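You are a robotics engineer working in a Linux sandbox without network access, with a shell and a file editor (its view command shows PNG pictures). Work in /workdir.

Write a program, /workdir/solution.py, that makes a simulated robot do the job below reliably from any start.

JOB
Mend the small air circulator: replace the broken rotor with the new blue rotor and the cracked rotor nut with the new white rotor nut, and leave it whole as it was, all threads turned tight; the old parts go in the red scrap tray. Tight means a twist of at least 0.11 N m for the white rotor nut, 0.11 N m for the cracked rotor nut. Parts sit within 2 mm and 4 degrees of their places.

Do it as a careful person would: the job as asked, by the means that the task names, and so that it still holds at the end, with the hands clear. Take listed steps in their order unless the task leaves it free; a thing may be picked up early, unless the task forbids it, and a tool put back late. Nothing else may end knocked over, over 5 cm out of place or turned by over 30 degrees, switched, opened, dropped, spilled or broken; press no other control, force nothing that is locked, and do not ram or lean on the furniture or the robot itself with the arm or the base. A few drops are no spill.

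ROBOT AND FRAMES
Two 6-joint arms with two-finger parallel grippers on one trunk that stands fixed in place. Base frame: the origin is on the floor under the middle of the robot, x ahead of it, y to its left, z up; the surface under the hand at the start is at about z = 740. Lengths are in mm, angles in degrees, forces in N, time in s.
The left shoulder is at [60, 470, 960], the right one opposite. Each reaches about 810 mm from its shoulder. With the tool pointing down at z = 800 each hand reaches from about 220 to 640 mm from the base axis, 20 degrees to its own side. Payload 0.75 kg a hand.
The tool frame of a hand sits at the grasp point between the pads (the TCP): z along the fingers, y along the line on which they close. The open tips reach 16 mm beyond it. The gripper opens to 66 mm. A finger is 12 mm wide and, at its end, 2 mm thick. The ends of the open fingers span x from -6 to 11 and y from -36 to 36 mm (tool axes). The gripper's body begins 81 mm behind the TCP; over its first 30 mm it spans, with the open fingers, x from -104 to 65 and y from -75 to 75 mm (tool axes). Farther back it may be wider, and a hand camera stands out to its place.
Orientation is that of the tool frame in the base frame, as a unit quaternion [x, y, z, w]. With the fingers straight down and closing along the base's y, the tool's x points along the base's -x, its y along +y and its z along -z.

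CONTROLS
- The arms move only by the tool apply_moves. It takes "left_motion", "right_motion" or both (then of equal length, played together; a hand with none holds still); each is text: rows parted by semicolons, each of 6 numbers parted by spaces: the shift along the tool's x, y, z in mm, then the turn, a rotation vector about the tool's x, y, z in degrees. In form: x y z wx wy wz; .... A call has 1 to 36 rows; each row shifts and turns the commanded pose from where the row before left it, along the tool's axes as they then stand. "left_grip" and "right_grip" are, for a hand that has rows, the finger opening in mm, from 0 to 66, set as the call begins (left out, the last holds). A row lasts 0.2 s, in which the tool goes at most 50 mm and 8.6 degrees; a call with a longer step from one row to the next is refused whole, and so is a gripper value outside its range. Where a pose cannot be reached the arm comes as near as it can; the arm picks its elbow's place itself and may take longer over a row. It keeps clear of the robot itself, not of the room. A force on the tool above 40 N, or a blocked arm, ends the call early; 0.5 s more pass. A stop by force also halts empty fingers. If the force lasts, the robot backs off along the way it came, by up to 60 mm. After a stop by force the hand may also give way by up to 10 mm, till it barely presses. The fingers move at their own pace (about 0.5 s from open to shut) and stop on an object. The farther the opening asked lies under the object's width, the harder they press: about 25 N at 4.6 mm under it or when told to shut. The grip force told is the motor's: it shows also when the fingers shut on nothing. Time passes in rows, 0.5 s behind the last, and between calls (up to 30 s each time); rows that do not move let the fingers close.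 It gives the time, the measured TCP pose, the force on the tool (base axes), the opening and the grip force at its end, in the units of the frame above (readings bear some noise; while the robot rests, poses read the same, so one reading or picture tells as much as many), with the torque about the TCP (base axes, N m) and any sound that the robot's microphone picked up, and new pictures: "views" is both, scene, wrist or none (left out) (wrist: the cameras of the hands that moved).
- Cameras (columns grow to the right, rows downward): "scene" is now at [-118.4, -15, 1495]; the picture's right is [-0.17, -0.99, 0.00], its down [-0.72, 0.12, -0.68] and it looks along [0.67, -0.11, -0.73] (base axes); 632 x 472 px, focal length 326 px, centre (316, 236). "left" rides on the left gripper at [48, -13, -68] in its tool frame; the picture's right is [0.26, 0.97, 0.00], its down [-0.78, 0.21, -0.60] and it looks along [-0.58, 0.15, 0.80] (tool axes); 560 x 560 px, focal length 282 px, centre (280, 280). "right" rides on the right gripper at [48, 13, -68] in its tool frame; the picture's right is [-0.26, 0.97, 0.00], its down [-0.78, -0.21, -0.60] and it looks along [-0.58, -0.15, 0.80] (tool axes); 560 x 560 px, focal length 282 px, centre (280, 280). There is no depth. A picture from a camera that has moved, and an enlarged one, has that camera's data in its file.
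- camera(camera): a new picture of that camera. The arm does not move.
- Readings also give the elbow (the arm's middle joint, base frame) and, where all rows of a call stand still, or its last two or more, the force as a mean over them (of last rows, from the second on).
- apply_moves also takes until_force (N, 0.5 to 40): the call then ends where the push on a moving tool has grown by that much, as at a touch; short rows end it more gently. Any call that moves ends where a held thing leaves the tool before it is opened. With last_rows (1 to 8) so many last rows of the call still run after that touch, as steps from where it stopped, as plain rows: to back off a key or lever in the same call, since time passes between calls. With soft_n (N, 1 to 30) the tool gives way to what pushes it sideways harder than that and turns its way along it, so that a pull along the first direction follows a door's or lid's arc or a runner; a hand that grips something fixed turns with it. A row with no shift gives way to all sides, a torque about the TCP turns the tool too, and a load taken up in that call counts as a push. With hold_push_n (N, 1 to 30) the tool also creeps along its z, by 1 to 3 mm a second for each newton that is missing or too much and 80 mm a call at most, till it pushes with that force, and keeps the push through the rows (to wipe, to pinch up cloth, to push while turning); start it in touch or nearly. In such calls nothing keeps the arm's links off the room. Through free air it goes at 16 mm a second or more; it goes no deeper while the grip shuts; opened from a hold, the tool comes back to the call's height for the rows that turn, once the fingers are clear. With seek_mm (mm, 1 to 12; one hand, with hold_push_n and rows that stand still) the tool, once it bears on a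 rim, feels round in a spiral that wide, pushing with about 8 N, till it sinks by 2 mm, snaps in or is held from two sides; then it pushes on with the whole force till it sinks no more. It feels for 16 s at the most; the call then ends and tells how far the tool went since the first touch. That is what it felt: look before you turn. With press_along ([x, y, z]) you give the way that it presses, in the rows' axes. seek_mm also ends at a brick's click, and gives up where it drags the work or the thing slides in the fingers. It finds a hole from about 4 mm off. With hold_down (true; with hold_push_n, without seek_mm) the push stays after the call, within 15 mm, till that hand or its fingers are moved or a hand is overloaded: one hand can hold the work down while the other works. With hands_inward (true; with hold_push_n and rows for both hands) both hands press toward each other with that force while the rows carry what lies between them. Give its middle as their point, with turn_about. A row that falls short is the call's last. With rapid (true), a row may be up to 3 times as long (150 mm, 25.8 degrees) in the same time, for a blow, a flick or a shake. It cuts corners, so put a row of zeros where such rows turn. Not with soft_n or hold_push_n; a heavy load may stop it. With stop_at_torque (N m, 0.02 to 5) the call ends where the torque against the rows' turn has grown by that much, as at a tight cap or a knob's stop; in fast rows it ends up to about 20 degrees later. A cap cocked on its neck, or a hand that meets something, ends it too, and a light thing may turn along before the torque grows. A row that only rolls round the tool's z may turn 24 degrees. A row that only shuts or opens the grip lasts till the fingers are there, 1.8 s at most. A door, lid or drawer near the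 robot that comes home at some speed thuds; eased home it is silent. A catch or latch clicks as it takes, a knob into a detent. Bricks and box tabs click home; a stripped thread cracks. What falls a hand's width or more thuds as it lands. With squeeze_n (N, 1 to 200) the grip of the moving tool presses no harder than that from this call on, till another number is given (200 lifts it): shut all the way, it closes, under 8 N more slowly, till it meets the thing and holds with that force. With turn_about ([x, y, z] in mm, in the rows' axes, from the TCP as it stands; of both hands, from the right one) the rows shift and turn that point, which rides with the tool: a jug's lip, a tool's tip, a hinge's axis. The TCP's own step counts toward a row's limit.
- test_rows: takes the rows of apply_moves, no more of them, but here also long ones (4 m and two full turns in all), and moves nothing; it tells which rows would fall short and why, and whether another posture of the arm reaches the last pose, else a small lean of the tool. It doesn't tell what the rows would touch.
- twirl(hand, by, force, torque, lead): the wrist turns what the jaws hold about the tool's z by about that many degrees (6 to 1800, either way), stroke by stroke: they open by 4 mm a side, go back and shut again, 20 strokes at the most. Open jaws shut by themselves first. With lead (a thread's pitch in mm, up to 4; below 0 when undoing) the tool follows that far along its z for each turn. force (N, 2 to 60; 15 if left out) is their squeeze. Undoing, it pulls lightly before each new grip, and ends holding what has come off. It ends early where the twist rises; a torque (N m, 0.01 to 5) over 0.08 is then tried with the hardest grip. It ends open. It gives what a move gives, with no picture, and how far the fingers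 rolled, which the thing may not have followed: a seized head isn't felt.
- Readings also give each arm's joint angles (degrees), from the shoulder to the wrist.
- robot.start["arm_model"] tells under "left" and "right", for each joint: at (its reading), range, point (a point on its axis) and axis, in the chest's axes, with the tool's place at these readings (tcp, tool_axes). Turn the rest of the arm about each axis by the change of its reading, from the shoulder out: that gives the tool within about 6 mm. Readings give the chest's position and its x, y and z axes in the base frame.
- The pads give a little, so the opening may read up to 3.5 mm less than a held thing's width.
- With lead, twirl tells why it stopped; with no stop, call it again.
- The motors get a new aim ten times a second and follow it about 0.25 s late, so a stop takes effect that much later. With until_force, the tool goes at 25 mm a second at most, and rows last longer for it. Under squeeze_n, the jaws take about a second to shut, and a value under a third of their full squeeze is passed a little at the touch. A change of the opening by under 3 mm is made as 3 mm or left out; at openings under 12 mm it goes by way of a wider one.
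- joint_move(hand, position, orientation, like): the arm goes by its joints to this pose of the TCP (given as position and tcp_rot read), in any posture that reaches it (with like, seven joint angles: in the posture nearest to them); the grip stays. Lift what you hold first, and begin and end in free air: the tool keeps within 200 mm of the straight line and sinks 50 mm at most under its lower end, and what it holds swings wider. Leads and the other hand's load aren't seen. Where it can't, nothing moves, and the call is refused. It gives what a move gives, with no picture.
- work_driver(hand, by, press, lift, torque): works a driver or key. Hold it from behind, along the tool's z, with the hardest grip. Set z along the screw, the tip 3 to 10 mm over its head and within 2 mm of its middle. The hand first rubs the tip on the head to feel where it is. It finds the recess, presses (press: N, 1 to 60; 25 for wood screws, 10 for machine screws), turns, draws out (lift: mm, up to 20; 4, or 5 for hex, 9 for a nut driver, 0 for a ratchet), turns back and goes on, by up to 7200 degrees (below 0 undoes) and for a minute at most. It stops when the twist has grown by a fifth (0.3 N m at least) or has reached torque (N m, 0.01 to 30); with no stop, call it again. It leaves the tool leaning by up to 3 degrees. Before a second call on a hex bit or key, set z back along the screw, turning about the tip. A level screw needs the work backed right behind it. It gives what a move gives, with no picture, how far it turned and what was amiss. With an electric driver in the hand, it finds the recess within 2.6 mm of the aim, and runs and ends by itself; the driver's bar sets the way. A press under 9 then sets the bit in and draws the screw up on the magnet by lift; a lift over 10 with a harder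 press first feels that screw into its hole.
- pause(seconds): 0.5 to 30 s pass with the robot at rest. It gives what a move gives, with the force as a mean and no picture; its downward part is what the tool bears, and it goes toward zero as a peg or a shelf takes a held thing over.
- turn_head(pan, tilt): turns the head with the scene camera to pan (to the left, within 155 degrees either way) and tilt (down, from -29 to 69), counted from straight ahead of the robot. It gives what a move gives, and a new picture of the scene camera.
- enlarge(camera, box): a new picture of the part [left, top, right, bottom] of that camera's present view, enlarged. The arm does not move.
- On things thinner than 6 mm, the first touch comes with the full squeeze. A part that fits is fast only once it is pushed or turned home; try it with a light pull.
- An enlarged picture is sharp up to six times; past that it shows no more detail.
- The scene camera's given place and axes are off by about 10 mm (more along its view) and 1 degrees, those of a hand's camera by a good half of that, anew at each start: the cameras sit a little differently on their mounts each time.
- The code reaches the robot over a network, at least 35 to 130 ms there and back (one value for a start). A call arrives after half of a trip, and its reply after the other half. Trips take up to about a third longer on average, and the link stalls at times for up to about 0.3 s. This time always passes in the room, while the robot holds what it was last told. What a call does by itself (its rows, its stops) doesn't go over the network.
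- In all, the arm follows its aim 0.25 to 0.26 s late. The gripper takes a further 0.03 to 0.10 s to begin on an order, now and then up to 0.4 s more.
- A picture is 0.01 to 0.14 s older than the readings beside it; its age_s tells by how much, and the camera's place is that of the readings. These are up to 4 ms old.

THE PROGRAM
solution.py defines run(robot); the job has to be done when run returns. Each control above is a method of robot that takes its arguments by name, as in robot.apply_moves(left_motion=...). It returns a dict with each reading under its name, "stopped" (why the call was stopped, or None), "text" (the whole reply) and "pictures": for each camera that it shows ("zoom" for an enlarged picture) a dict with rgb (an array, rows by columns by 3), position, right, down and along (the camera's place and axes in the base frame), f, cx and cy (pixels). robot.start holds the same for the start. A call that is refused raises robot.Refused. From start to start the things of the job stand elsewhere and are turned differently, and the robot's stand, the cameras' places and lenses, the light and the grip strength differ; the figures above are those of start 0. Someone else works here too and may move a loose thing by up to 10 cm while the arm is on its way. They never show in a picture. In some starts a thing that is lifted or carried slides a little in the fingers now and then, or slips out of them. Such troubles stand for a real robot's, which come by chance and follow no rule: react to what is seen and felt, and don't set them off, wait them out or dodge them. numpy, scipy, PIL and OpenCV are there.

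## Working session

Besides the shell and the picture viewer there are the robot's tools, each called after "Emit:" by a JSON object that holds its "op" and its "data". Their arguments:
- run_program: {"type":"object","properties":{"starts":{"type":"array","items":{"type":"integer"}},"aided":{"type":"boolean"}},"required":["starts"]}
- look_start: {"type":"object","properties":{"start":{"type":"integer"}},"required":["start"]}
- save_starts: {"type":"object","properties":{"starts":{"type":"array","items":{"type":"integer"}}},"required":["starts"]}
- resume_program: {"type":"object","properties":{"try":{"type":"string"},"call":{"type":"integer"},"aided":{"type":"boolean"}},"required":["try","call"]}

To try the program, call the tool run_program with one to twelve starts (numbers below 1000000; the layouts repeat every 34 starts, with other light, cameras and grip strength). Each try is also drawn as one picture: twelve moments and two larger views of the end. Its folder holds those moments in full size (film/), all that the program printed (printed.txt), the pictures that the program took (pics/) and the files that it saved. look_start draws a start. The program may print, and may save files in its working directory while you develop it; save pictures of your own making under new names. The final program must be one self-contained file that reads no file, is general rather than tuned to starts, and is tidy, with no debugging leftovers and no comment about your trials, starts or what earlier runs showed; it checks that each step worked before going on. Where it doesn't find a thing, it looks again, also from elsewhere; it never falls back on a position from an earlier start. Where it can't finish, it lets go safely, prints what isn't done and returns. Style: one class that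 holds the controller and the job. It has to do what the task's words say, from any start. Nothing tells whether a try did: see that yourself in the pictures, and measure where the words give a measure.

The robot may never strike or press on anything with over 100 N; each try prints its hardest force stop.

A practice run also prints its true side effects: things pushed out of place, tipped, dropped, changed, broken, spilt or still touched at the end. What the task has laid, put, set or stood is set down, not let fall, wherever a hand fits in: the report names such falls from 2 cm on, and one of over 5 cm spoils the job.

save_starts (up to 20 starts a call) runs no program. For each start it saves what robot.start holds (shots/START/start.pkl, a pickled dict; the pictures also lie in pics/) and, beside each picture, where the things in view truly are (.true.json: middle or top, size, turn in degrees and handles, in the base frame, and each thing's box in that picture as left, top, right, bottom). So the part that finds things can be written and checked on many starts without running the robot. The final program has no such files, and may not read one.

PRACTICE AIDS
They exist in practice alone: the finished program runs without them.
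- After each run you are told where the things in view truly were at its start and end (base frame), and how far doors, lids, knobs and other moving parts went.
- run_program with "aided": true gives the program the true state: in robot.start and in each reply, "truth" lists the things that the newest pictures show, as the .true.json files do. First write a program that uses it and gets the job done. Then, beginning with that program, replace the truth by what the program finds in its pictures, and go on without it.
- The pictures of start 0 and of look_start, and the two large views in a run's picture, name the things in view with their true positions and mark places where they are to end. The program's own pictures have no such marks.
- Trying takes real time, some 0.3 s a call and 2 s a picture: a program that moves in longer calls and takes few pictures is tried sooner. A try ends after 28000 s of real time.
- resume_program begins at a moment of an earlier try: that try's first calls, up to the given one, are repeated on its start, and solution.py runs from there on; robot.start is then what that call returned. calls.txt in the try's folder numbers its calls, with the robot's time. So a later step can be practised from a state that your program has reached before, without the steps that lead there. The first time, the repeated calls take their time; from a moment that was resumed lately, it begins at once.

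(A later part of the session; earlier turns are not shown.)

```bash
cd /workdir && cat dev/tail.py dev/res.py dev/y2.py dev/w3.py mk.sh sum.sh f.sh show.sh dev/off.py dev/sub.py; cat /tmp/ed.py; cat dev/t_plan.py
```

```text
import pickle, sys, time, traceback, os
np.set_printoptions(precision=1,suppress=True,linewidth=200)
class Logged:
    def __init__(self, robot):
        self._r=robot; self.start=robot.start; self.Refused=robot.Refused
        self.log=[('start',{},self._strip(robot.start),None)]; self.tag=None; self.base=0
    def _strip(self,r):
        d=dict(r)
        if d.get('pictures'): d['pictures']={c:{k:v for k,v in p.items() if k!='rgb'} for c,p in d['pictures'].items()}
        return d
    def n(self): return self.base+len(self.log)-1
    def __getattr__(self,n):
        f=getattr(self._r,n)
        def g(**k):
            r=f(**k); self.log.append((n,k,self._strip(r),self.tag))
            if r.get('stopped'): print('  STOP',self.n(),n,r['stopped'][:110])
            snd=[l for l in r.get('text','').split('\n') if 'sound' in l.lower() or 'heard' in l.lower()]
            if snd: print('  SOUND',self.n(),r.get('heard'))
            return r
        return g
    def save(self): pickle.dump(self.log,open('log.pkl','wb'))
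def things(s): return [s.fan,s.tray,*s.holders,*s.parts]
def dump(s,name='state'):
    T=things(s)
    d=dict(head=s.head_error,origin=s.origin,greys=s.greys,true0=s.true0,n=s.robot.n(),arms=[{k:v for k,v in vars(a).items() if k!='held'}|{'held':[i for i,t in enumerate(T) if t is a.held]} for a in s.arms],
           things=[{k:v for k,v in vars(t).items() if k in('pose','state','level','proud','refuted','in_hand','lean','latched')} for t in T])
    pickle.dump(d,open(name+'.pkl','wb'));print('== dump',name,'call',s.robot.n(),'t',s.now['t'])
def load(s,f):
    d=pickle.load(open('/workdir/runs/'+f+'.pkl','rb'));T=things(s);s.origin,s.greys,s.true0=d['origin'],d['greys'],d['true0']
    s.head_error=d.get('head',np.eye(4))
    if s.robot: s.robot.base=d['n']
    for t,x in zip(T,d['things']): vars(t).update(x)
    for a,x in zip(s.arms,d['arms']): vars(a).update(x);a.wound=x.get('wound',0);a.friction=x.get('friction',FRICTION.copy());a.held=T[x['held'][0]] if x['held'] else None
TN={'guard':'front guard','fan':'small fan body','scrap tray':'red scrap tray'}
def truth(s,name,near=None):
    L=[(np.r_[t['centre'][:2],t['foot_top_z'][0]]-s.true0,t['yaw'],t['tilt']) for t in s.robot.log[-1][2].get('truth',[]) if t['name']==TN.get(name,name) and 'centre' in t]
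    if near is not None: L=sorted(L,key=lambda x:norm(x[0]-near))[:1]
    return ' '.join('%s y%d t%d'%(p.round().astype(int).tolist(),y+90,t) for p,y,t in L)
def tr(s,*names):
    s.call('camera',camera='scene');return ' | '.join(n+' '+truth(s,n) for n in names)
def ps(P): return '%s y%.1f t%.1f'%(P[:3,3],turn_of(P),np.degrees(np.arccos(min(1,P[2,2]))))
def st(s,a,p=np.zeros(3)):
    return '%d pt %s lag %s F %s Mz %.2f gap %.1f'%(s.robot.n(),carry(s.tool(a),p),a.command-s.aim_for(a,a.q),np.array(s.now[a.name+'_wrist_force']),s.now[a.name+'_ft_torque'][2],a.gap)
def spy(s,verbose=True):
    last={};M=Mender
    def match(view,relative,shape,*a,**k):
        r=M.match(s,view,relative,shape,*a,**k);last.update(r=r,view=view,shape=shape,rs=last.get('rs',[])[-3:]+[r]);return r
    def show():
        r=last['r'];return 'h%d s%.2f o%.0f'%(r.hits,r.share,r.odds)
    def save(tag):
        v,r=last['view'],last['r'];im=np.clip(v.image*s.greys[v.camera],0,255)[...,::-1].astype(np.uint8).copy()
        for u in s.project(v,carry(r.pose,last['shape'](inv(r.pose)[:3,3])[:,:3])):
            if abs(u).max()<2000: cv2.circle(im,(int(u[0]),int(u[1])),1,(0,255,0) if s.shown(v,u) else (0,0,255),-1)
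        cv2.imwrite('o_%03d_%s.jpg'%(s.robot.n(),tag.replace(' ','_')),im)
        raw=np.clip(v.image*s.greys[v.camera],0,255)[...,::-1].round().astype(np.uint8)
        pickle.dump(dict(view={k:x for k,x in vars(v).items() if k not in('image','hidden')},png=cv2.imencode('.png',raw)[1],hid=cv2.imencode('.png',v.hidden)[1],grey=s.greys[v.camera],tag=tag,pose=r.pose,before=last.get('before')),open('o_%03d.pkl'%s.robot.n(),'wb'))
    def locate(view,thing,span):
        last['before']=dict(pose=thing.pose,level=thing.level,span=span,states=[p.state for p in s.parts])
        ok=M.locate(s,view,thing,span)
        save(thing.name)
        print('  ',s.robot.n(),'loc' if ok else 'NOLOC',thing.name,show(),ps(view.pose@last['r'].pose),'T',truth(s,thing.name,thing.pose[:3,3]));return ok
    def measure_hold(arm):
        p=arm.held;b=p.in_hand;last['before']=dict(in_hand=b,lens=s.lens(arm,arm.fit),states=[p.state for p in s.parts]);ok=M.measure_hold(s,arm);save('held '+p.name)
        print('  ',s.robot.n(),'hold' if ok else 'NOHOLD',p.name,show(),'d',step_of(p.in_hand@inv(b))[3:],p.in_hand[:3,3]-b[:3,3],ps(s.tool(arm)@p.in_hand),'T',truth(s,p.name,(s.tool(arm)@p.in_hand)[:3,3]));return ok
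    def sight_scene(arm,view):
        last['before']=None;ok=M.sight_scene(s,arm,view);save('cal');print('%s%d/%.2f'%('' if ok else 'NO',last['r'].hits,last['r'].share),end=' ');return ok
    def search(t):
        M.search(s,t);print('   search',t.name,ps(t.pose),'T',truth(s,t.name))
    def plan(arm,part,places,leans=range(0,51,5)):
        return M.plan(s,arm,part,places,leans)
    def approach(arm,part,heading,lean,roll=0):
        print('  ',s.robot.n(),'approach',arm.name,part.name,'hd %.0f lean %d roll %d'%(heading,lean,roll));M.approach(s,arm,part,heading,lean,roll)
    def shut_on(arm,part):
        try: M.shut_on(s,arm,part)
        finally:
            if part.state!='fitted' or 'nut' not in part.name or VERBOSE: print('   shut',st(s,arm,s.pinch(part)))
    def creep(arm,point,goal,push=0):
        r=M.creep(s,arm,point,goal,push)
        if sys._getframe(1).f_code.co_name=='lower': lows.append('%.1f/%.1f'%(carry(s.tool(arm),point)[2],s.now[arm.name+'_wrist_force'][2]))
        elif sys._getframe(1).f_code.co_name!='settle': print('  ',s.robot.n(),'creep',goal,push,'err',carry(s.tool(arm),point)-goal,'Fz',s.now[arm.name+'_wrist_force'][2])
        else: errs.append(carry(s.tool(arm),point)-goal)
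        return r
    errs=[];lows=[]
    def lower(arm,point,level,force,way=UP):
        lows.clear();a=carry(s.tool(arm),point);r=M.lower(s,arm,point,level,force,way)
        print('  ',s.robot.n(),'lower',a,'to %.1f/%d:'%(level,force),*lows,carry(s.tool(arm),point)[:2]);return r
    def settle(arm,point,goal,slack=.6,tries=10):
        errs.clear();e0=carry(s.tool(arm),point)-goal;r=M.settle(s,arm,point,goal,slack,tries)
        if slack<.6: print('   settle',e0,len(errs),*errs[-2:],'fr',(arm.friction*100).astype(int))
        return r
    def twist(nut,end,push=0,pace=21):
        start=-s.right.q[5];r=M.twist(s,nut,end,push,pace)
        if s.right.gap<30 and abs(end-start)<12 and s.now['right_ft_torque'][2]<np.median(s.twists+[.08])+.1: print('%.2f'%s.now['right_ft_torque'][2],end=' ')
        elif s.right.gap<30 or nut is s.guard: print('   tw',s.robot.n(),'%.0f'%(end-start),'p%.1f'%nut.proud,carry(s.tool(s.right),s.pinch(nut))-nut.pose[:3,3],'Mz',s.now['right_ft_torque'][2],'j6 %.2f'%((s.right.command-s.right.q)[5]),tr(s,nut.name,'fan') if VERBOSE and 'white' in nut.name else '')
        return r
    def lose(arm):
        print('   LOSE',arm.held.name,ps(s.tool(arm)@arm.held.in_hand));M.lose(s,arm)
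    for f in (lose,match,locate,measure_hold,sight_scene,search,approach,shut_on,creep,twist,settle,lower): setattr(s,f.__name__,f)
VERBOSE=False
def go(s,first=0,last=99):
    for k,(name,step) in list(enumerate(s.steps()))[first:last]:
        print('##',k,name)
        def noisy():
            try: step()
            except Setback as e:
                print('  SETBACK',s.robot.n(),[(p.name,p.state,ps(p.pose),truth(s,p.name)) for p in s.parts if p.state=='missing' or p.name in str(e) and 'slipped' in str(e)]);raise
        if not s.attempt(name,noisy): print('GAVE UP');return
        dump(s,'s%02d'%(k+1))
    for a in s.arms: s.park(a)
def run(robot):
    r=Logged(robot); out=sys.stdout; sys.stdout=open('out.txt','w',buffering=1); t0=time.time()
    try:
        s=Mender(r);spy(s);s.true0=np.array([[*t['centre'][:2],749] for t in s.now.get('truth',[]) if t['name']=='small fan body']+[[0,0,749]])[0]
        main(s)
    except Exception: traceback.print_exc(file=sys.stdout)
    finally: print('real time',round(time.time()-t0),'cpu',round(time.process_time()));r.save(); sys.stdout.close(); sys.stdout=out
import glob
def resume(s):
    """find the dump that matches this moment"""
    if s.now['t']<1: return 0
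    L=[]
    for f in sorted(glob.glob('/workdir/runs/*/s[01]*.pkl'))[::-1]:
        d=pickle.load(open(f,'rb'));L.append((abs(d['arms'][1]['q']-s.right.q).max()+abs(d['arms'][0]['q']-s.left.q).max(),len(L),f))
    e,_,f=min(L);print('resumed',f[14:],e)
    if e>2: raise Exception('no dump')
    load(s,f[14:-4]);return int(f[-6:-4])
def main(s):
    go(s,resume(s),LAST)
LAST=99;VERBOSE=False
def main(s):
    s.park(s.left);s.park(s.right);s.find_fan();s.calibrate(s.right,RIGHT_OUTLOOKS);print();s.park(s.right)
    for t in (s.new_nut,s.new_rotor,s.tray): s.search(t)
    S=s.steps();S=[S[k] for k in (1,2,3,4,11,12,13,14)]
    s.steps=lambda:S
    go(s);print(tr(s,'guard pin','guard','fan'))
#!/bin/bash
# mk.sh experiment : build a development solution.py
cd /workdir; cat src/head.py src/motion.py src/vision.py src/parts.py $(ls src/job.py 2>/dev/null) dev/tail.py dev/res.py dev/$1.py > solution.py; python3 -m py_compile solution.py
#!/bin/bash
# sum.sh batch : one line per trouble
for d in /workdir/runs/$1_*; do echo "=== ${d##*/} $(grep '^##' $d/out.txt | tail -1) $(grep '^== dump' $d/out.txt | tail -1 | cut -d' ' -f3-)"; awk '/^##/{k=$2} /^While|STOP|GAVE|Error|LOSE|NOLOC|NOHOLD|thud|crack[^e]/{print "  ["k"]",$0}' $d/out.txt | sed 's/  */ /g; s/\[ /[/g' | cut -c1-${2:-150} | head -${3:-14}; done
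#!/bin/bash
# f.sh run from to [width]
echo "=== $1"; sed 's/lag \[[^]]*\]//; s/  */ /g; s/\[ /[/g; s/\(\.[0-9]\)[0-9]\{5,\}/\1/g' /workdir/runs/$1/out.txt | awk "/^## $2 /{p=1} /^## $3 /{p=0} p" | cut -c1-${4:-170}
#!/bin/bash
for d in /workdir/runs/$1_*; do echo "=== ${d##*/}"; sed 's/lag \[[^]]*\]//; s/  */ /g; s/\[ /[/g' $d/out.txt | grep -v -e '^ File' -e '^ [~^]' -e '^Traceback' -e '^ self\.' -e '^ main(s' -e '^ go(s' -e '^ print(' ${2:+-e "$2"} | cut -c1-${3:-200}; done
"""offline helpers"""
import sys,pickle,glob,subprocess,numpy as np,cv2
sys.path.insert(0,'/workdir')
src=''.join(open('/workdir/src/%s.py'%n).read() for n in('head','motion','vision','parts','job'))+open('/workdir/dev/tail.py').read()
exec(src)
def mk(run):
    L=pickle.load(open('/workdir/runs/%s/log.pkl'%run,'rb'))
    st=L[0][2]
    if 'arm_model' not in st: st=dict(st,arm_model=pickle.load(open('/workdir/shots/0/start.pkl','rb'))['arm_model'])
    s=Mender(SimpleNamespace(start=st));s.robot=None
    return s,L
def lview(f):
    d=pickle.load(open(f,'rb'));v=SimpleNamespace(**d['view']);v.image=cv2.imdecode(d['png'],1)[...,::-1].astype(np.float32)/d['grey'];v.hidden=cv2.imdecode(d['hid'],0);return d,v
def sub(p,*pairs):
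    p='/workdir/src/%s.py'%p if '/' not in p else p
    t=open(p).read()
    for a,b in zip(pairs[::2],pairs[1::2]):
        assert t.count(a)==1,(p,t.count(a),a)
        t=t.replace(a,b)
    open(p,'w').write(t)
exec(open('/workdir/dev/sub.py').read())
import re
def cut(p,a,b,new):
    p='/workdir/src/%s.py'%p;t=open(p).read();i=t.index(a);j=t.index(b,i);open(p,'w').write(t[:i]+new+t[j:])
sub('head','''THREAD_PITCH, THREAD_LENGTH, TIGHT = 1.0, 6.1, 0.11
''','''THREAD_PITCH, THREAD_LENGTH, TIGHT = 1.0, 6.1, 0.11
STROKE = 135
EASY_REACH = 550
''')
sub('motion','0.6 * FRICTION[2] * np.sign(drift)','0.3 * FRICTION[2] * np.sign(drift)',
'''        reply = getattr(self.robot, control)(**arguments)
''','''        try:
            reply = getattr(self.robot, control)(**arguments)
        except self.robot.Refused as refusal:
            raise Setback("the robot refused a call (%s)" % refusal)
''','''            arm.command = batch[-1]
            stopped = self.call("apply_moves", **{arm.name + "_motion": ";".join(rows)}, **options)["stopped"]
''','''            stopped = self.call("apply_moves", **{arm.name + "_motion": ";".join(rows)}, **options)["stopped"]
            arm.command = batch[-1]
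''')
sub('parts','''    def grip_pose(self, part, place, heading, lean):
        """The tool's pose for holding the part upright with its foot at the place."""
        height = part.grip + 8 * np.sin(np.radians(lean)) + 5 * np.cos(np.radians(lean))
        return aim(place + height * UP, heading, lean) @ frame(-self.pinch(part))
''','''    def grip_pose(self, part, place, heading, lean, roll=0):
        """The tool's pose for holding the part upright with its foot at the place."""
        height = part.grip + 8 * np.sin(np.radians(lean)) + 5 * np.cos(np.radians(lean))
        return aim(place + height * UP, heading, lean) @ upright(0, -roll) @ frame(-self.pinch(part))
''','range(-35, 36)','range(-40, 41)')
sub('job','''    def approach(self, arm, part, heading, lean):''','''    def approach(self, arm, part, heading, lean, roll=0):''',
'pose = self.grip_pose(part, place, heading, lean)\n','pose = self.grip_pose(part, place, heading, lean, roll)\n',
'pose = self.grip_pose(part, part.pose[:3, 3], heading, lean)\n','pose = self.grip_pose(part, part.pose[:3, 3], heading, lean, roll)\n')
cut('job','    # ------------------------------------------------------------------ the nuts','    def turn_down(','''    # ------------------------------------------------------------------ turning

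    def stand_over(self, part, roll):
        """Bring the open right hand round a part on the fan's axis, as upright as the reach allows."""
        arm, place = self.right, part.pose[:3, 3]
        heading = self.azimuth(arm, place)
        for part.lean in range(16):
            if self.joints_for(arm, self.grip_pose(part, place + 8 * UP, heading, part.lean), 4) is not None:
                break
        self.approach(arm, part, heading, part.lean, roll)

    def twist(self, part, roll, push=0, pace=21):
        """Roll the right hand to this angle from its arm's bearing, while it pushes down on the part."""
        arm = self.right
        path = np.linspace(arm.q, np.r_[arm.q[:5], -roll], int(abs(roll + arm.q[5]) / pace) + 2)
        if not self.follow(arm, [arm.q] * (2 if push else 0) + list(path),
                           wound=self.winding(arm, self.pinch(part), push), rapid=True):
            raise Setback("the hand was stopped at the %s" % part.name)

    def let_go(self, part):
        self.relax(self.right)
        self.set_grip(self.right, part.width + 14)

    def wrench(self, part, turn, push):
        """Turn a part on the fan's axis while pushing down on it. Gives how far the fan turned along."""
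        before = turn_of(self.fan.pose)
        self.stand_over(part, -turn / 2)
        self.shut_on(self.right, part)
        self.twist(part, turn / 2, push, pace=4)
        self.let_go(part)
        self.fan.pose = self.fan.pose @ upright(0, turn / 2)
        self.survey()
        return wrapped(turn_of(self.fan.pose) - before)

    def turn_fan(self, heading):
        """Turn the closed fan on the spot by the guard's hub, which may slip in the fingers."""
        for _ in range(6):
            turn = wrapped(heading - turn_of(self.fan.pose))
            if abs(turn) < 8:
                return
            self.wrench(self.guard, np.clip(1.1 * turn + 3 * np.sign(turn), -60, 60), 0)
        raise Setback("the fan doesn't turn on its board")

    def present(self, pin):
        """Turn the fan if this pin's lug is too far away for an upright hand."""
        def reach(heading):
            return norm((carry(upright(self.fan.pose[:3, 3], heading), pin.seat) - self.mount(self.right)[:3, 3])[:2])

        if reach(turn_of(self.fan.pose)) > EASY_REACH + 16:
            self.survey()
            self.turn_fan(min(range(-90, 91, 3), key=lambda heading: (max(reach(heading), EASY_REACH), abs(heading))))

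    def swing_back(self, nut, roll):
        """Let go of the nut, turn the open hand back and centre it for the next stroke."""
        arm, point = self.right, self.pinch(nut)
        self.let_go(nut)
        self.twist(nut, roll)
        self.sight(arm, self.fan, 6)
        self.settle(arm, point, carry(self.grip_pose(nut, nut.pose[:3, 3], 0, nut.lean), point), 0.8, 4)
        self.relax(arm)

    def follow_thread(self, nut, turn):
        nut.proud = np.clip(nut.proud + turn / 360 * THREAD_PITCH, 0, THREAD_LENGTH)
        self.follow_fan()

    def unscrew(self):
        arm, nut = self.right, self.old_nut
        if nut.state != "fitted":
            return
        self.survey()
        for push in (10, 16, 22) if nut.proud == 0 else ():
            turned = self.wrench(nut, 28, push)
            if turned < 8:
                break
            self.wrench(nut, -turned, 0)
        self.stand_over(nut, -STROKE)
        turns = nut.proud / THREAD_PITCH
        while turns < 2 * THREAD_LENGTH / THREAD_PITCH:
            self.shut_on(arm, nut)
            self.twist(nut, STROKE, 8)
            self.follow_thread(nut, 2 * STROKE)
            turns += STROKE / 180
            if turns > THREAD_LENGTH / THREAD_PITCH + 0.7 and self.comes_off(nut):
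                return
            self.swing_back(nut, -STROKE)
        raise Setback("the cracked nut doesn't come off")

    def comes_off(self, nut):
        """Lift the gripped nut a little, and keep it if the fan stays behind."""
        arm, low = self.right, self.tool(self.right)
        self.take_over(arm, nut)
        self.rise(arm, 10)
        if self.tool(arm)[2, 3] > low[2, 3] + 5 and self.sight(arm, self.fan, 4):
            nut.lean, nut.in_hand = 0, frame(nut.in_hand[:3, 3], aim(0, 0)[:3, :3])
            self.rise(arm, 12)
            return True
        self.move(arm, low, free=False)
        arm.held, nut.state = None, "fitted"
        return False

    def screw_on(self):
        """Run the white nut down till its twist shows it tight, and find it tight again under a new grip."""
        arm, nut = self.right, self.new_nut
        self.survey()
        self.stand_over(nut, STROKE)
        tight = False
        for _ in range(14):
            self.shut_on(arm, nut)
            if nut.proud - STROKE / 180 * THREAD_PITCH > 0.5:
                self.turn_down(nut, STROKE, -STROKE, 21)
            else:
                was_tight = tight
                end, tight = self.feel_down(nut, 3 if tight else 10)
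                if was_tight and tight and STROKE - end < 40:
                    self.let_go(nut)
                    return
            self.swing_back(nut, STROKE)
        raise Setback("the white nut doesn't get tight")

''')
cut('job','    def turn_down(','    # ------------------------------------------------------------------ the steps','''    def turn_down(self, nut, start, end, pace):
        """Turn the nut on with the fan pressed down. Gives its twist beyond the wrist's usual friction."""
        self.twist(nut, end, 10, pace)
        self.follow_thread(nut, end - start)
        self.twists.append(self.now["right_ft_torque"][2])
        return self.twists[-1] - np.median(self.twists)

    def feel_down(self, nut, step):
        """Make a stroke in short steps till the twist is high, or stays raised as the fan slips.

        Gives the last roll, and whether that happened.
        """
        roll, raised = STROKE, 0
        while roll - step >= -STROKE:
            twist = self.turn_down(nut, roll, roll - step, 8)
            roll, raised = roll - step, raised + step if twist > TIGHT else 0
            if twist > 1.8 * TIGHT or raised > 22:
                return roll, True
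            step = 3.5 if twist > 0.6 * TIGHT else min(2 * step, 10)
        return roll, False

''')
cut('job','    def working_place(','    def lay_guard_aside(','''    def draw_pin(self, pin, holder):
        arm = self.right
        if pin.state == "fitted":
            self.present(pin)
        if pin.state != "stowed":
            self.insert(arm, holder, UP, self.carry_to(arm, pin, holder.pose[:3, 3] + UP))
            self.release(arm, "stowed", 1)

''')
sub('job','''        nut.pose = self.tool(arm) @ nut.in_hand
        self.twist(nut, heading, heading - 40, nut.lean, 3, pace=8)
''','''        foot = nut.in_hand[:3, 3]
        axis = frame(carry(self.tool(arm), foot))
        self.move(arm, axis @ upright(0, -30) @ inv(axis) @ self.tool(arm), free=False, wound=self.winding(arm, foot, 3))
''','THREAD_LENGTH - 40 / 360 * THREAD_PITCH','THREAD_LENGTH',
'''        arm = self.right
        if pin.state != "fitted":
            heading = self.carry_to(arm, pin, self.seat_of(pin))
''','''        arm = self.right
        if arm.held is not pin:
            self.present(pin)
        if pin.state != "fitted":
            heading = self.carry_to(arm, pin, self.seat_of(pin))
''','''                ("drawing the fan into easy reach", self.draw_fan_near),
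''','','''("putting the fan back in its place", partial(self.slide_fan, frame()))''','''("turning the fan back as it stood", partial(self.turn_fan, 0))''')
sub('/workdir/dev/tail.py','''    def approach(arm,part,heading,lean):
        print('  ',s.robot.n(),'approach',arm.name,part.name,'hd %.0f lean %d'%(heading,lean));M.approach(s,arm,part,heading,lean)''','''    def approach(arm,part,heading,lean,roll=0):
        print('  ',s.robot.n(),'approach',arm.name,part.name,'hd %.0f lean %d roll %d'%(heading,lean,roll));M.approach(s,arm,part,heading,lean,roll)''',
'''    def twist(nut,start,end,lean,push=0,pace=21,*o):
        r=M.twist(s,nut,start,end,lean,push,pace,*o)''','''    def twist(nut,end,push=0,pace=21):
        start=-s.right.q[5];r=M.twist(s,nut,end,push,pace)''','abs(end-start)<11 and','abs(end-start)<12 and')
exec(open('/workdir/dev/off.py').read())
import json
for i in range(34):
    th=[]
    for c in ('scene','left','right'): th+=json.load(open(f'/workdir/shots/{i}/pics/000_{c}.true.json'))['things']
    g=lambda n:[t for t in th if t['name']==n and 'centre' in t][0]
    s=Mender(SimpleNamespace(start=pickle.load(open(f'/workdir/shots/{i}/start.pkl','rb'))))
    s.origin=np.r_[g('small fan body')['centre'][:2],749]
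    for t,n in((s.new_nut,'white rotor nut'),(s.new_rotor,'blue rotor'),(s.tray,'red scrap tray')):
        t.pose=upright(np.r_[np.array(g(n)['centre'][:2])-s.origin[:2],0],g(n)['yaw']+90);t.state='loose'
    s.survey=lambda:0
    def tf(h): s.fan.pose=upright(s.fan.pose[:3,3],h);s.follow_fan()
    s.turn_fan=tf
    o='%d R%d'%(i,norm((s.fan.pose-s.mount(s.right))[:2,3]))
    L=lambda d:getattr(d,'lean',None)
    for p,h in zip(s.pins,HOLDERS[::-1]):
        s.present(p);o+=' y%d:%s'%(turn_of(s.fan.pose),L(s.plan(s.right,p,[p.pose[:3,3],h+UP])))
    o+=' g %s'%L(s.plan(s.right,s.guard,[s.guard.pose[:3,3],GUARD_REST]))
    s.guard.state='loose';s.guard.pose=upright(GUARD_REST);s.guard.level=-9
    for p,h in zip(s.pins,HOLDERS): p.state='stowed';p.pose=frame(h+UP);p.level=1
    s.approach=lambda *a:0;s.stand_over(s.old_nut,0);o+=' sw%d'%s.old_nut.lean
    for p in(s.old_nut,s.old_rotor):
        try: sp=s.relay_spot(p);o+=' spot %s %s'%(sp[:2].astype(int),[L(s.plan(a,p,[sp])) for a in s.arms])
        except Setback: o+=' NOSPOT'
    for p in(s.new_rotor,s.new_nut):
        d=s.plan(s.right,p,[p.pose[:3,3],s.seat_of(p)],range(0,21,5))
        o+=' | '+('direct %d h%d'%(d.lean,d.headings[0]-s.azimuth(s.right,p.pose[:3,3])) if d else 'relay %s'%[L(s.plan(a,p,[p.pose[:3,3]])) for a in s.arms])
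        p.state='fitted'
    print(o.replace('  ',' '))
print(s.left.axes,s.left.at,s.right.limits)
```

```bash
cd /workdir && diff src_v2/job.py src/job.py | head -250; ls runs | tail -30
```

```text
4c4
<     def approach(self, arm, part, heading, lean):
---
>     def approach(self, arm, part, heading, lean, roll=0):
8c8
<             pose = self.grip_pose(part, place, heading, lean)
---
>             pose = self.grip_pose(part, place, heading, lean, roll)
19c19
<         pose = self.grip_pose(part, part.pose[:3, 3], heading, lean)
---
>         pose = self.grip_pose(part, part.pose[:3, 3], heading, lean, roll)
164c164
<     # ------------------------------------------------------------------ the nuts
---
>     # ------------------------------------------------------------------ turning
166,184c166,180
<     def sweep(self, nut):
<         """The lean, and the first and last heading of the widest stroke that the arm can make on the shaft."""
<         arm, place = self.right, self.seat_of(nut)
<         middle = self.azimuth(arm, place)
<         for lean, half in ((0, 135), (8, 75), (16, 55)):
<             if all(self.joints_for(arm, self.grip_pose(nut, place + 12 * UP, middle + turn, lean), 4) is not None
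<                    for turn in (-half, 0, half)):
<                 return lean, middle - half, middle + half
<         raise Setback("the shaft is out of reach")
< 
<     def twist(self, part, start, end, lean, push=0, pace=21, shift=np.zeros(3)):
<         """Turn the hand about the part's axis from one heading to another, taking that axis along by a shift."""
<         arm, count = self.right, int(max(abs(end - start), norm(shift)) / pace) + 2
<         path = [self.joints_for(arm, self.grip_pose(part, part.pose[:3, 3] + share * shift, start + share * (end - start), lean))
<                 for share in np.linspace(0, 1, count)]
<         if any(q is None for q in path):
<             raise Setback("the %s is out of reach" % part.name)
<         path = np.array(path[:1] * (2 if push else 0) + path) + (arm.q - path[0]) * [1, 1, 1, 1, 1, 0]
<         if not self.follow(arm, path, wound=self.winding(arm, self.pinch(part), push), rapid=True):
---
>     def stand_over(self, part, roll):
>         """Bring the open right hand round a part on the fan's axis, as upright as the reach allows."""
>         arm, place = self.right, part.pose[:3, 3]
>         heading = self.azimuth(arm, place)
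>         for part.lean in range(16):
>             if self.joints_for(arm, self.grip_pose(part, place + 8 * UP, heading, part.lean), 4) is not None:
>                 break
>         self.approach(arm, part, heading, part.lean, roll)
> 
>     def twist(self, part, roll, push=0, pace=21):
>         """Roll the right hand to this angle from its arm's bearing, while it pushes down on the part."""
>         arm = self.right
>         path = np.linspace(arm.q, np.r_[arm.q[:5], -roll], int(abs(roll + arm.q[5]) / pace) + 2)
>         if not self.follow(arm, [arm.q] * (2 if push else 0) + list(path),
>                            wound=self.winding(arm, self.pinch(part), push), rapid=True):
187c183,216
<     def swing_back(self, nut, start, end, lean):
---
>     def let_go(self, part):
>         self.relax(self.right)
>         self.set_grip(self.right, part.width + 14)
> 
>     def wrench(self, part, turn, push):
>         """Turn a part on the fan's axis while pushing down on it. Gives how far the fan turned along."""
>         before = turn_of(self.fan.pose)
>         self.stand_over(part, -turn / 2)
>         self.shut_on(self.right, part)
>         self.twist(part, turn / 2, push, pace=4)
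>         self.let_go(part)
>         self.fan.pose = self.fan.pose @ upright(0, turn / 2)
>         self.survey()
>         return wrapped(turn_of(self.fan.pose) - before)
> 
>     def turn_fan(self, heading):
>         """Turn the closed fan on the spot by the guard's hub, which may slip in the fingers."""
>         for _ in range(6):
>             turn = wrapped(heading - turn_of(self.fan.pose))
>             if abs(turn) < 8:
>                 return
>             self.wrench(self.guard, np.clip(1.1 * turn + 3 * np.sign(turn), -60, 60), 0)
>         raise Setback("the fan doesn't turn on its board")
> 
>     def present(self, pin):
>         """Turn the fan if this pin's lug is too far away for an upright hand."""
>         def reach(heading):
>             return norm((carry(upright(self.fan.pose[:3, 3], heading), pin.seat) - self.mount(self.right)[:3, 3])[:2])
> 
>         if reach(turn_of(self.fan.pose)) > EASY_REACH + 16:
>             self.survey()
>             self.turn_fan(min(range(-90, 91, 3), key=lambda heading: (max(reach(heading), EASY_REACH), abs(heading))))
> 
>     def swing_back(self, nut, roll):
190,192c219,220
<         self.relax(arm)
<         self.set_grip(arm, nut.width + 14)
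<         self.twist(nut, start, end, lean)
---
>         self.let_go(nut)
>         self.twist(nut, roll)
194c222
<         self.settle(arm, point, carry(self.grip_pose(nut, nut.pose[:3, 3], end, lean), point), 0.8, 4)
---
>         self.settle(arm, point, carry(self.grip_pose(nut, nut.pose[:3, 3], 0, nut.lean), point), 0.8, 4)
201,212d228
<     def wrench(self, nut, turn, push):
<         """Turn the nut a little while pressing the fan down. Gives how far the fan turned along."""
<         arm, (lean, first, last) = self.right, self.sweep(nut)
<         start, before = (first + last - turn) / 2, turn_of(self.fan.pose)
<         self.approach(arm, nut, start, lean)
<         self.shut_on(arm, nut)
<         self.twist(nut, start, start + turn, lean, push, pace=4)
<         self.relax(arm)
<         self.set_grip(arm, nut.width + 14)
<         self.survey()
<         return wrapped(turn_of(self.fan.pose) - before)
< 
223,224c239
<         lean, first, last = self.sweep(nut)
<         self.approach(arm, nut, first, lean)
---
>         self.stand_over(nut, -STROKE)
228,231c243,246
<             self.twist(nut, first, last, lean, 8)
<             self.follow_thread(nut, last - first)
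<             turns += (last - first) / 360
<             if turns > THREAD_LENGTH / THREAD_PITCH + 0.7 and self.comes_off(nut, lean):
---
>             self.twist(nut, STROKE, 8)
>             self.follow_thread(nut, 2 * STROKE)
>             turns += STROKE / 180
>             if turns > THREAD_LENGTH / THREAD_PITCH + 0.7 and self.comes_off(nut):
233c248
<             self.swing_back(nut, last, first, lean)
---
>             self.swing_back(nut, -STROKE)
236c251
<     def comes_off(self, nut, lean):
---
>     def comes_off(self, nut):
242c257
<             nut.lean = lean
---
>             nut.lean, nut.in_hand = 0, frame(nut.in_hand[:3, 3], aim(0, 0)[:3, :3])
253,254c268
<         lean, first, last = self.sweep(nut)
<         self.approach(arm, nut, last, lean)
---
>         self.stand_over(nut, STROKE)
256c270
<         for _ in range(int(10 * 360 / (last - first))):
---
>         for _ in range(14):
258,260c272,273
<             end = first
<             if nut.proud - (last - first) / 360 * THREAD_PITCH > 0.5:
<                 self.turn_down(nut, last, first, lean, 21)
---
>             if nut.proud - STROKE / 180 * THREAD_PITCH > 0.5:
>                 self.turn_down(nut, STROKE, -STROKE, 21)
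263,266c276,278
<                 end, tight = self.feel_down(nut, last, first, lean, 3 if tight else 10)
<                 if was_tight and tight and last - end < 40:
<                     self.relax(arm)
<                     self.set_grip(arm, nut.width + 14)
---
>                 end, tight = self.feel_down(nut, 3 if tight else 10)
>                 if was_tight and tight and STROKE - end < 40:
>                     self.let_go(nut)
268c280
<             self.swing_back(nut, end, last, lean)
---
>             self.swing_back(nut, STROKE)
271c283
<     def turn_down(self, nut, start, end, lean, pace):
---
>     def turn_down(self, nut, start, end, pace):
273c285
<         self.twist(nut, start, end, lean, 10, pace)
---
>         self.twist(nut, end, 10, pace)
278c290
<     def feel_down(self, nut, start, end, lean, step):
---
>     def feel_down(self, nut, step):
281c293
<         Gives the last heading, and whether that happened.
---
>         Gives the last roll, and whether that happened.
283,286c295,298
<         heading, raised = start, 0
<         while heading - step >= end:
<             twist = self.turn_down(nut, heading, heading - step, lean, 8)
<             heading, raised = heading - step, raised + step if twist > TIGHT else 0
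---
>         roll, raised = STROKE, 0
>         while roll - step >= -STROKE:
>             twist = self.turn_down(nut, roll, roll - step, 8)
>             roll, raised = roll - step, raised + step if twist > TIGHT else 0
288c300
<                 return heading, True
---
>                 return roll, True
290c302
<         return heading, False
---
>         return roll, False
306,347d317
<     def working_place(self):
<         """A pose of the fan in easy reach, with both lugs equally far away, that leaves room at the other parts."""
<         arm, home = self.right, self.fan.pose
<         azimuth, reach = self.azimuth(arm, home[:3, 3]), norm((home - self.mount(arm))[:2, 3])
<         for distance in (520, 532, 544, 556):
<             place = self.fan.pose = upright(home[:3, 3] - max(reach - distance, 0) * along(azimuth), azimuth)
<             self.follow_fan()
<             if (self.plan(arm, self.new_nut, [self.new_nut.pose[:3, 3], self.seat_of(self.new_nut)], (0, 5, 10))
<                     and all(self.plan(arm, self.pins[0], [holder + UP], [0]) for holder in HOLDERS)):
<                 break
<         self.fan.pose = home
<         self.follow_fan()
<         return place
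< 
<     def slide_fan(self, target):
<         """Slide and turn the closed fan on its board by the guard's hub."""
<         arm, guard = self.right, self.guard
<         for _ in range(4):
<             self.survey()
<             shift, turn = (target - self.fan.pose)[:3, 3] * [1, 1, 0], turn_of(inv(self.fan.pose) @ target)
<             if norm(shift) < 12 and abs(turn) < 7:
<                 return
<             start = self.azimuth(arm, target[:3, 3]) - turn / 2
<             leans = [lean for lean in range(0, 41, 4) if all(
<                 self.joints_for(arm, self.grip_pose(guard, guard.pose[:3, 3] + end * shift, start + end * turn, lean), 25)
<                 is not None for end in (0, 1))]
<             if not leans:
<                 raise Setback("the fan is out of reach")
<             self.approach(arm, guard, start, leans[0])
<             self.shut_on(arm, guard)
<             in_hand = inv(self.tool(arm)) @ guard.pose
<             self.twist(guard, start, start + turn, leans[0], 2, 4, shift)
<             moved = self.tool(arm) @ in_hand
<             self.fan.pose = upright(moved[:3, 3] * [1, 1, 0], turn_of(moved @ inv(guard.pose) @ self.fan.pose))
<             self.follow_fan()
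<             self.relax(arm)
<             self.set_grip(arm, guard.width + 14)
<         raise Setback("the fan doesn't slide to its place")
< 
<     def draw_fan_near(self):
<         self.slide_fan(self.working_place())
< 
350,352c320,324
<         heading = self.carry_to(arm, pin, holder.pose[:3, 3] + UP)
<         self.insert(arm, holder, UP, heading)
<         self.release(arm, "stowed", 1)
050_start20
050_start9
051_start0
051_start14
051_start3
051_start9
052_start14
053_start2
053_start20
053_start30
053_start7
053_start8
053_start9
054_start20
054_start7
054_start9
055_start0
055_start1
055_start17
055_start20
055_start30
055_start31
055_start33
055_start4
055_start5
055_start7
055_start8
055_start9
056_start0
056_start9
```

View /workdir/start0/pics/000_scene.png

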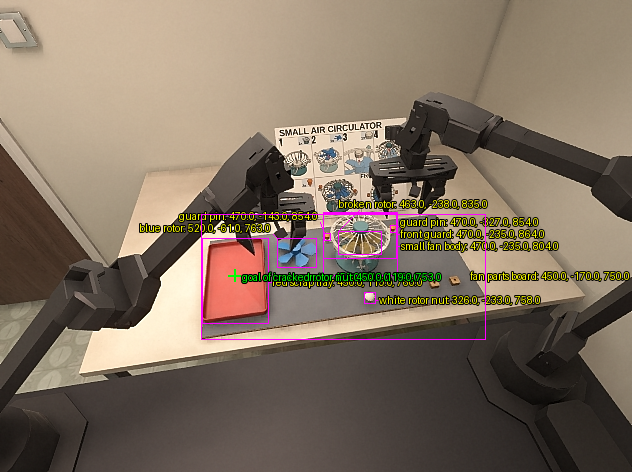

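```bash
cd /workdir && cp -r src src_v3 && ./sum.sh 055 150 5; ./f.sh 055_start0 1 4 200
```

```text
=== 055_start0 ## 13 turning the fan back as it stood s14 call 874 t 1091.5
 [11] While fitting the second guard pin: the guard pin doesn't go into its place.
=== 055_start1 ## 2 drawing the second guard pin s02 call 98 t 157.6
 [2] 117 NOLOC fan h52 s0.50 o1 [2.1 -4.5 -0.2] y24.3 t0.2 T [3, -5, 0] y36 t0
 [2] 117 NOLOC fan h55 s0.53 o1 [2.2 -4.4 -0.3] y28.5 t0.0 T [3, -5, 0] y36 t0
 [2] While drawing the second guard pin: the fan isn't seen where it should be.
 [2] 122 NOLOC fan h24 s0.55 o1 [-5.9 -10.6 -0.3] y29.3 t0.1 T [3, -5, 0] y36 t0
 [2] While drawing the second guard pin: the fan isn't seen where it should be.
=== 055_start17 ## 13 turning the fan back as it stood s14 call 817 t 1070.9
=== 055_start20 ## 6 putting the broken rotor in the tray s06 call 340 t 486.4
 [4] 207 NOLOC fan h74 s0.54 o1 [2. -3.6 -0.3] y68.5 t0.1 T [2, -4, 0] y54 t0
 [6] 345 NOLOC fan h51 s0.53 o1 [1.7 -4.6 0.4] y61.5 t0.2 T [1, -3, 0] y54 t0
 [6] While putting the broken rotor in the tray: the fan isn't seen where it should be.
 [6] 352 NOLOC fan h48 s0.52 o1 [1.8 -4.7 0.6] y61.5 t0.1 T [1, -3, 0] y54 t0
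 [6] While putting the broken rotor in the tray: the fan isn't seen where it should be.
=== 055_start30 ## 2 drawing the second guard pin s02 call 103 t 162.8
 [2] 159 NOLOC fan h55 s0.52 o0 [-0.4 13.2 -0. ] y49.6 t0.0 T [0, 13, 0] y125 t0
 [2] 165 NOLOC guard pin h3 s0.08 o1 [-79.7 66.7 93.1] y59.6 t0.0 T [-76, -39, 94] y136 t0
 [2] While drawing the second guard pin: the guard pin isn't where it was seen.
 [2] While drawing the second guard pin: the right hand finds no way to hold the guard pin.
 [2] While drawing the second guard pin: the right hand finds no way to hold the guard pin.
=== 055_start31 ## 13 turning the fan back as it stood s14 call 988 t 1237.2
 [10] While fitting the guard: the guard doesn't go into its place.
 [11] 813 NOLOC fan h13 s0.33 o1 [2.5 -9.5 -0.5] y53.2 t0.1 T [4, -9, 0] y54 t0
 [11] While fitting the second guard pin: the fan isn't seen where it should be.
=== 055_start33 ## 2 drawing the second guard pin s02 call 120 t 178.1
 [2] 142 NOLOC fan h30 s0.32 o1 [-5.4 0.1 0.1] y30.5 t0.2 T [3, 1, 0] y28 t0
 [2] 142 NOLOC fan h38 s0.40 o1 [2.3 2.8 -0.6] y27.2 t0.0 T [3, 1, 0] y28 t0
 [2] While drawing the second guard pin: the fan isn't seen where it should be.
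 [2] 145 NOLOC fan h34 s0.36 o1 [2.6 1.8 0.3] y27.1 t0.3 T [3, 1, 0] y28 t0
 [2] 145 NOLOC fan h34 s0.36 o1 [2.6 1.8 0.3] y27.1 t0.3 T [3, 1, 0] y28 t0
=== 055_start4 ## 12 fitting the first guard pin s12 call 710 t 960.7
 [4] 201 NOLOC fan h66 s0.50 o0 [2.9 -7.3 -0.1] y29.5 t0.1 T [3, -8, 0] y15 t0
 [12] 715 NOLOC guard pin h10 s0.27 o0 [-132. -241.3 1. ] y-2.1 t0.0 T [-58, -297, -6] y45 t81
 [12] While fitting the first guard pin: the guard pin isn't where it was seen.
 [12] 741 NOLOC guard pin h7 s0.18 o0 [-57.2 -294.1 -0.3] y-2.1 t0.0 T [-58, -297, -6] y45 t81
 [12] While fitting the first guard pin: the guard pin isn't where it was seen.
=== 055_start5 ## 7 fitting the blue rotor s07 call 352 t 536.2
 [4] 187 NOLOC fan h67 s0.52 o0 [4.8 -5. -0.1] y55.3 t0.0 T [5, -5, 0] y41 t0
 [7] 385 NOLOC fan h36 s0.49 o0 [5.1 -5.3 0. ] y49.0 t0.0 T [5, -5, 0] y42 t0
 [7] While fitting the blue rotor: the fan isn't seen where it should be.
 [7] 388 NOLOC fan h36 s0.55 o0 [5.1 -4.8 -0. ] y49.0 t0.1 T [5, -5, 0] y42 t0
 [7] While fitting the blue rotor: the fan isn't seen where it should be.
=== 055_start7 ## 12 fitting the first guard pin s12 call 993 t 1169.5
 [2] 121 NOLOC fan h58 s0.55 o0 [4.3 3.7 0.1] y30.7 t0.1 T [4, 4, 0] y39 t0
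 [2] 121 NOLOC fan h58 s0.54 o1 [4.3 3.7 0. ] y35.7 t0.1 T [4, 4, 0] y39 t0
 [2] While drawing the second guard pin: the fan isn't seen where it should be.
 [2] 157 NOLOC fan h54 s0.50 o1 [12.2 10.8 0.4] y72.8 t0.2 T [4, 1, 0] y73 t0
 [2] 157 NOLOC fan h38 s0.38 o1 [5.3 3.3 -0.1] y72.6 t0.2 T [4, 1, 0] y73 t0
=== 055_start8 ## 13 turning the fan back as it stood s14 call 811 t 1095.3
 [11] STOP 663 apply_moves stopped in row 1 (right hand): the force on the tool passed its limit at 40 N (the readings are from after the
=== 055_start9 ## 11 fitting the second guard pin s11 call 602 t 820.2
 [7] STOP 352 apply_moves stopped in row 7 (right hand): the held thing left the tool; the commanded pose is now the measured one
 [7] LOSE blue rotor [50.5 178.4 118.4] y-21.5 t2.8
 [7] While fitting the blue rotor: the blue rotor slipped out of the fingers.
 [11] While fitting the second guard pin: the guard pin doesn't go into its place.
 [11] STOP 818 apply_moves stopped in row 1 (right hand): the force on the tool passed its limit at 61 N (the readings are from after the
=== 055_start0
## 1 drawing the first guard pin
 60 approach right guard pin hd 0 lean 0 roll 0
 64 loc fan h39 s1.00 o0 [-0.1 0.1 -0.2] y0.1 t0.0 T [0, 0, 0] y0 t0
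 65 loc guard pin h40 s1.00 o0 [0. -91.9 93.2] y0.1 t0.0 T [0, -92, 93] y0 t0
 73 lower [0.5 -91.3 114.7] to 105.4/8: 113.4/1.5 109.9/1.0 109.5/3.2 109.6/6.1 109.4/9.5 [2.9 -90.5]
 SOUND 74 pop
 shut 74 pt [3.3 -91.4 109.5] F [-3.8 -2.3 8.3] Mz 0.04 gap 14.5
 75 creep [2.9 -90.5 114.4] 0 err [-0.5 -1.2 -4.2] Fz -3.8
 76 creep [2.9 -90.5 114.4] -2 err [-0.5 -0.8 -1.6] Fz -2.8
 81 hold guard pin h29 s1.00 o0 d [0.6 -1.2 -0.1] [-0.9 -0.4 0.1] [-128.8 -244.8 27.3] y-1.7 t1.1 T [-129, -245, 28] y-1 t2
 82 loc pin holder h54 s1.00 o0 [-130.1 -244.6 0.1] y0.0 t0.0 T 
 settle [-1. 0.3 3.5] 3 [1.2 -0.5 -0.1] [0.1 0.1 0. ] fr [23 55 55 10 9 25]
 89 lower [-128.3 -244.6 14.7] to 10.6/3: 12.8/0.9 11.2/1.1 11.0/2.2 [-130.9 -244.2]
 93 lower [-130.9 -244.2 11. ] to 2.6/3: 9.6/6.0 7.2/3.2 5.1/2.9 3.0/2.2 [-130.4 -244.3]
== dump s02 call 95 t 163.0
## 2 drawing the second guard pin
 95 approach right guard pin hd 0 lean 0 roll 0
 100 loc fan h61 s0.94 o0 [-0. 0.5 0.2] y-0.1 t0.1 T [0, 0, 0] y0 t0
 101 loc guard pin h40 s1.00 o0 [0.1 92.3 92.9] y-0.1 t0.0 T [0, 92, 93] y0 t0
 111 lower [-0.1 90.5 114.5] to 105.5/8: 112.8/0.1 111.9/2.8 110.0/0.8 109.5/2.7 109.4/5.0 109.4/6.6 109.3/11.8 [0.3 91.7]
 shut 112 pt [0.3 91.6 109.3] F [-0.7 1. 9.5] Mz -0.01 gap 15.1
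 113 creep [0.3 91.7 114.3] 0 err [-0.4 -0. -4.8] Fz -3.4
 SOUND 114 pop
 114 creep [0.3 91.7 114.3] -2 err [-1.1 0.1 -1.4] Fz -0.4
 119 hold guard pin h35 s0.95 o0 d [-0.6 0.2 -0. ] [-1.1 0.2 2.1] [-131.7 -184.9 23.7] y9.7 t0.9 T [-132, -185, 25] y10 t1
 120 loc pin holder h43 s1.00 o0 [-130.3 -184.9 0.1] y-0.0 t0.0 T 
 settle [-3.9 -0.8 2.1] 3 [0.1 -0.1 -0.6] [0.4 0.1 -0. ] fr [24 55 55 10 12 25]
 126 lower [-128.2 -184.5 14.6] to 10.6/3: 13.4/1.4 10.8/3.1 [-131.5 -185.8]
 127 lower [-131.5 -185.8 10.8] to 2.6/3: 10.4/11.3 [-131.4 -185.9]
 128 creep [-127.9 -185.3 15.6] 0 err [-0.2 0.5 0.1] Fz -3.1
 settle [0.8 -0.4 0.1] 1 [0.5 -0.1 0.3] fr [25 55 55 10 15 25]
 132 lower [-128.4 -184.6 15.9] to 10.6/3: 13.8/1.0 12.1/1.1 10.6/3.2 [-133.2 -184.2]
 133 lower [-133.2 -184.2 10.6] to 2.6/3: 10.4/8.9 [-133.2 -184.2]
 134 creep [-129.8 -183.5 15.6] 0 err [-2.1 0.6 0.1] Fz -2.6
 settle [-3.6 0.1 0.1] 6 [-1.5 -0.7 -0.3] [-0. 0.4 0.1] fr [25 55 55 10 7 25]
 142 lower [-128.3 -182.7 15.6] to 10.6/3: 13.2/1.3 10.7/3.2 [-131.6 -183.3]
 143 lower [-131.6 -183.3 10.7] to 2.6/3: 10.2/12.0 [-131.8 -183.3]
 144 creep [-128.2 -182.6 15.6] 0 err [0.3 0.3 0.2] Fz -3.6
 settle [-0.3 3.4 0.2] 5 [0.3 -0.7 -0.2] [0.2 -0.2 -0. ] fr [28 55 55 10 14 25]
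 152 lower [-127.1 -185.9 15.9] to 10.6/3: 14.0/1.1 12.1/0.6 10.6/5.6 [-131.2 -186.7]
 153 lower [-131.2 -186.7 10.6] to 2.6/3: 9.8/15.4 [-130.1 -186.6]
 154 creep [-126.3 -185.9 15.6] 0 err [-0.7 0.5 -0.2] Fz -2.6
 settle [-0.4 -1.6 -0.2] 4 [0.2 0.6 -0. ] [0.1 -0.2 -0.2] fr [23 55 55 10 7 25]
 161 lower [-126.2 -183.9 15.9] to 10.6/3: 14.1/1.3 12.3/1.4 10.2/1.1 [-129.2 -185.4]
 165 lower [-129.2 -185.4 10.2] to 2.6/3: 8.4/1.6 6.1/1.8 3.9/1.4 2.3/1.1 [-128.7 -185. ]
== dump s03 call 167 t 234.3
## 3 lifting off the guard
 167 approach right guard hd -0 lean 0 roll 0
 171 loc fan h112 s0.94 o1 [-0.1 0. -0.4] y0.4 t0.2 T [-1, 0, 0] y0 t0
 172 loc guard h38 s1.00 o0 [-0.5 0. 93.7] y0.4 t0.0 T [-1, 0, 94] y0 t0
 shut 175 pt [-1.5 0.8 132.2] F [-0.6 -1.6 0.2] Mz -0.02 gap 40.8
 180 hold guard h106 s0.85 o0 d [0.2 -0.1 0.1] [0.3 0.1 0.3] [-20.9 -419.7 19.8] y-0.1 t0.4 T [-21, -420, 19] y0 t0
== dump s04 call 183 t 259.2
```

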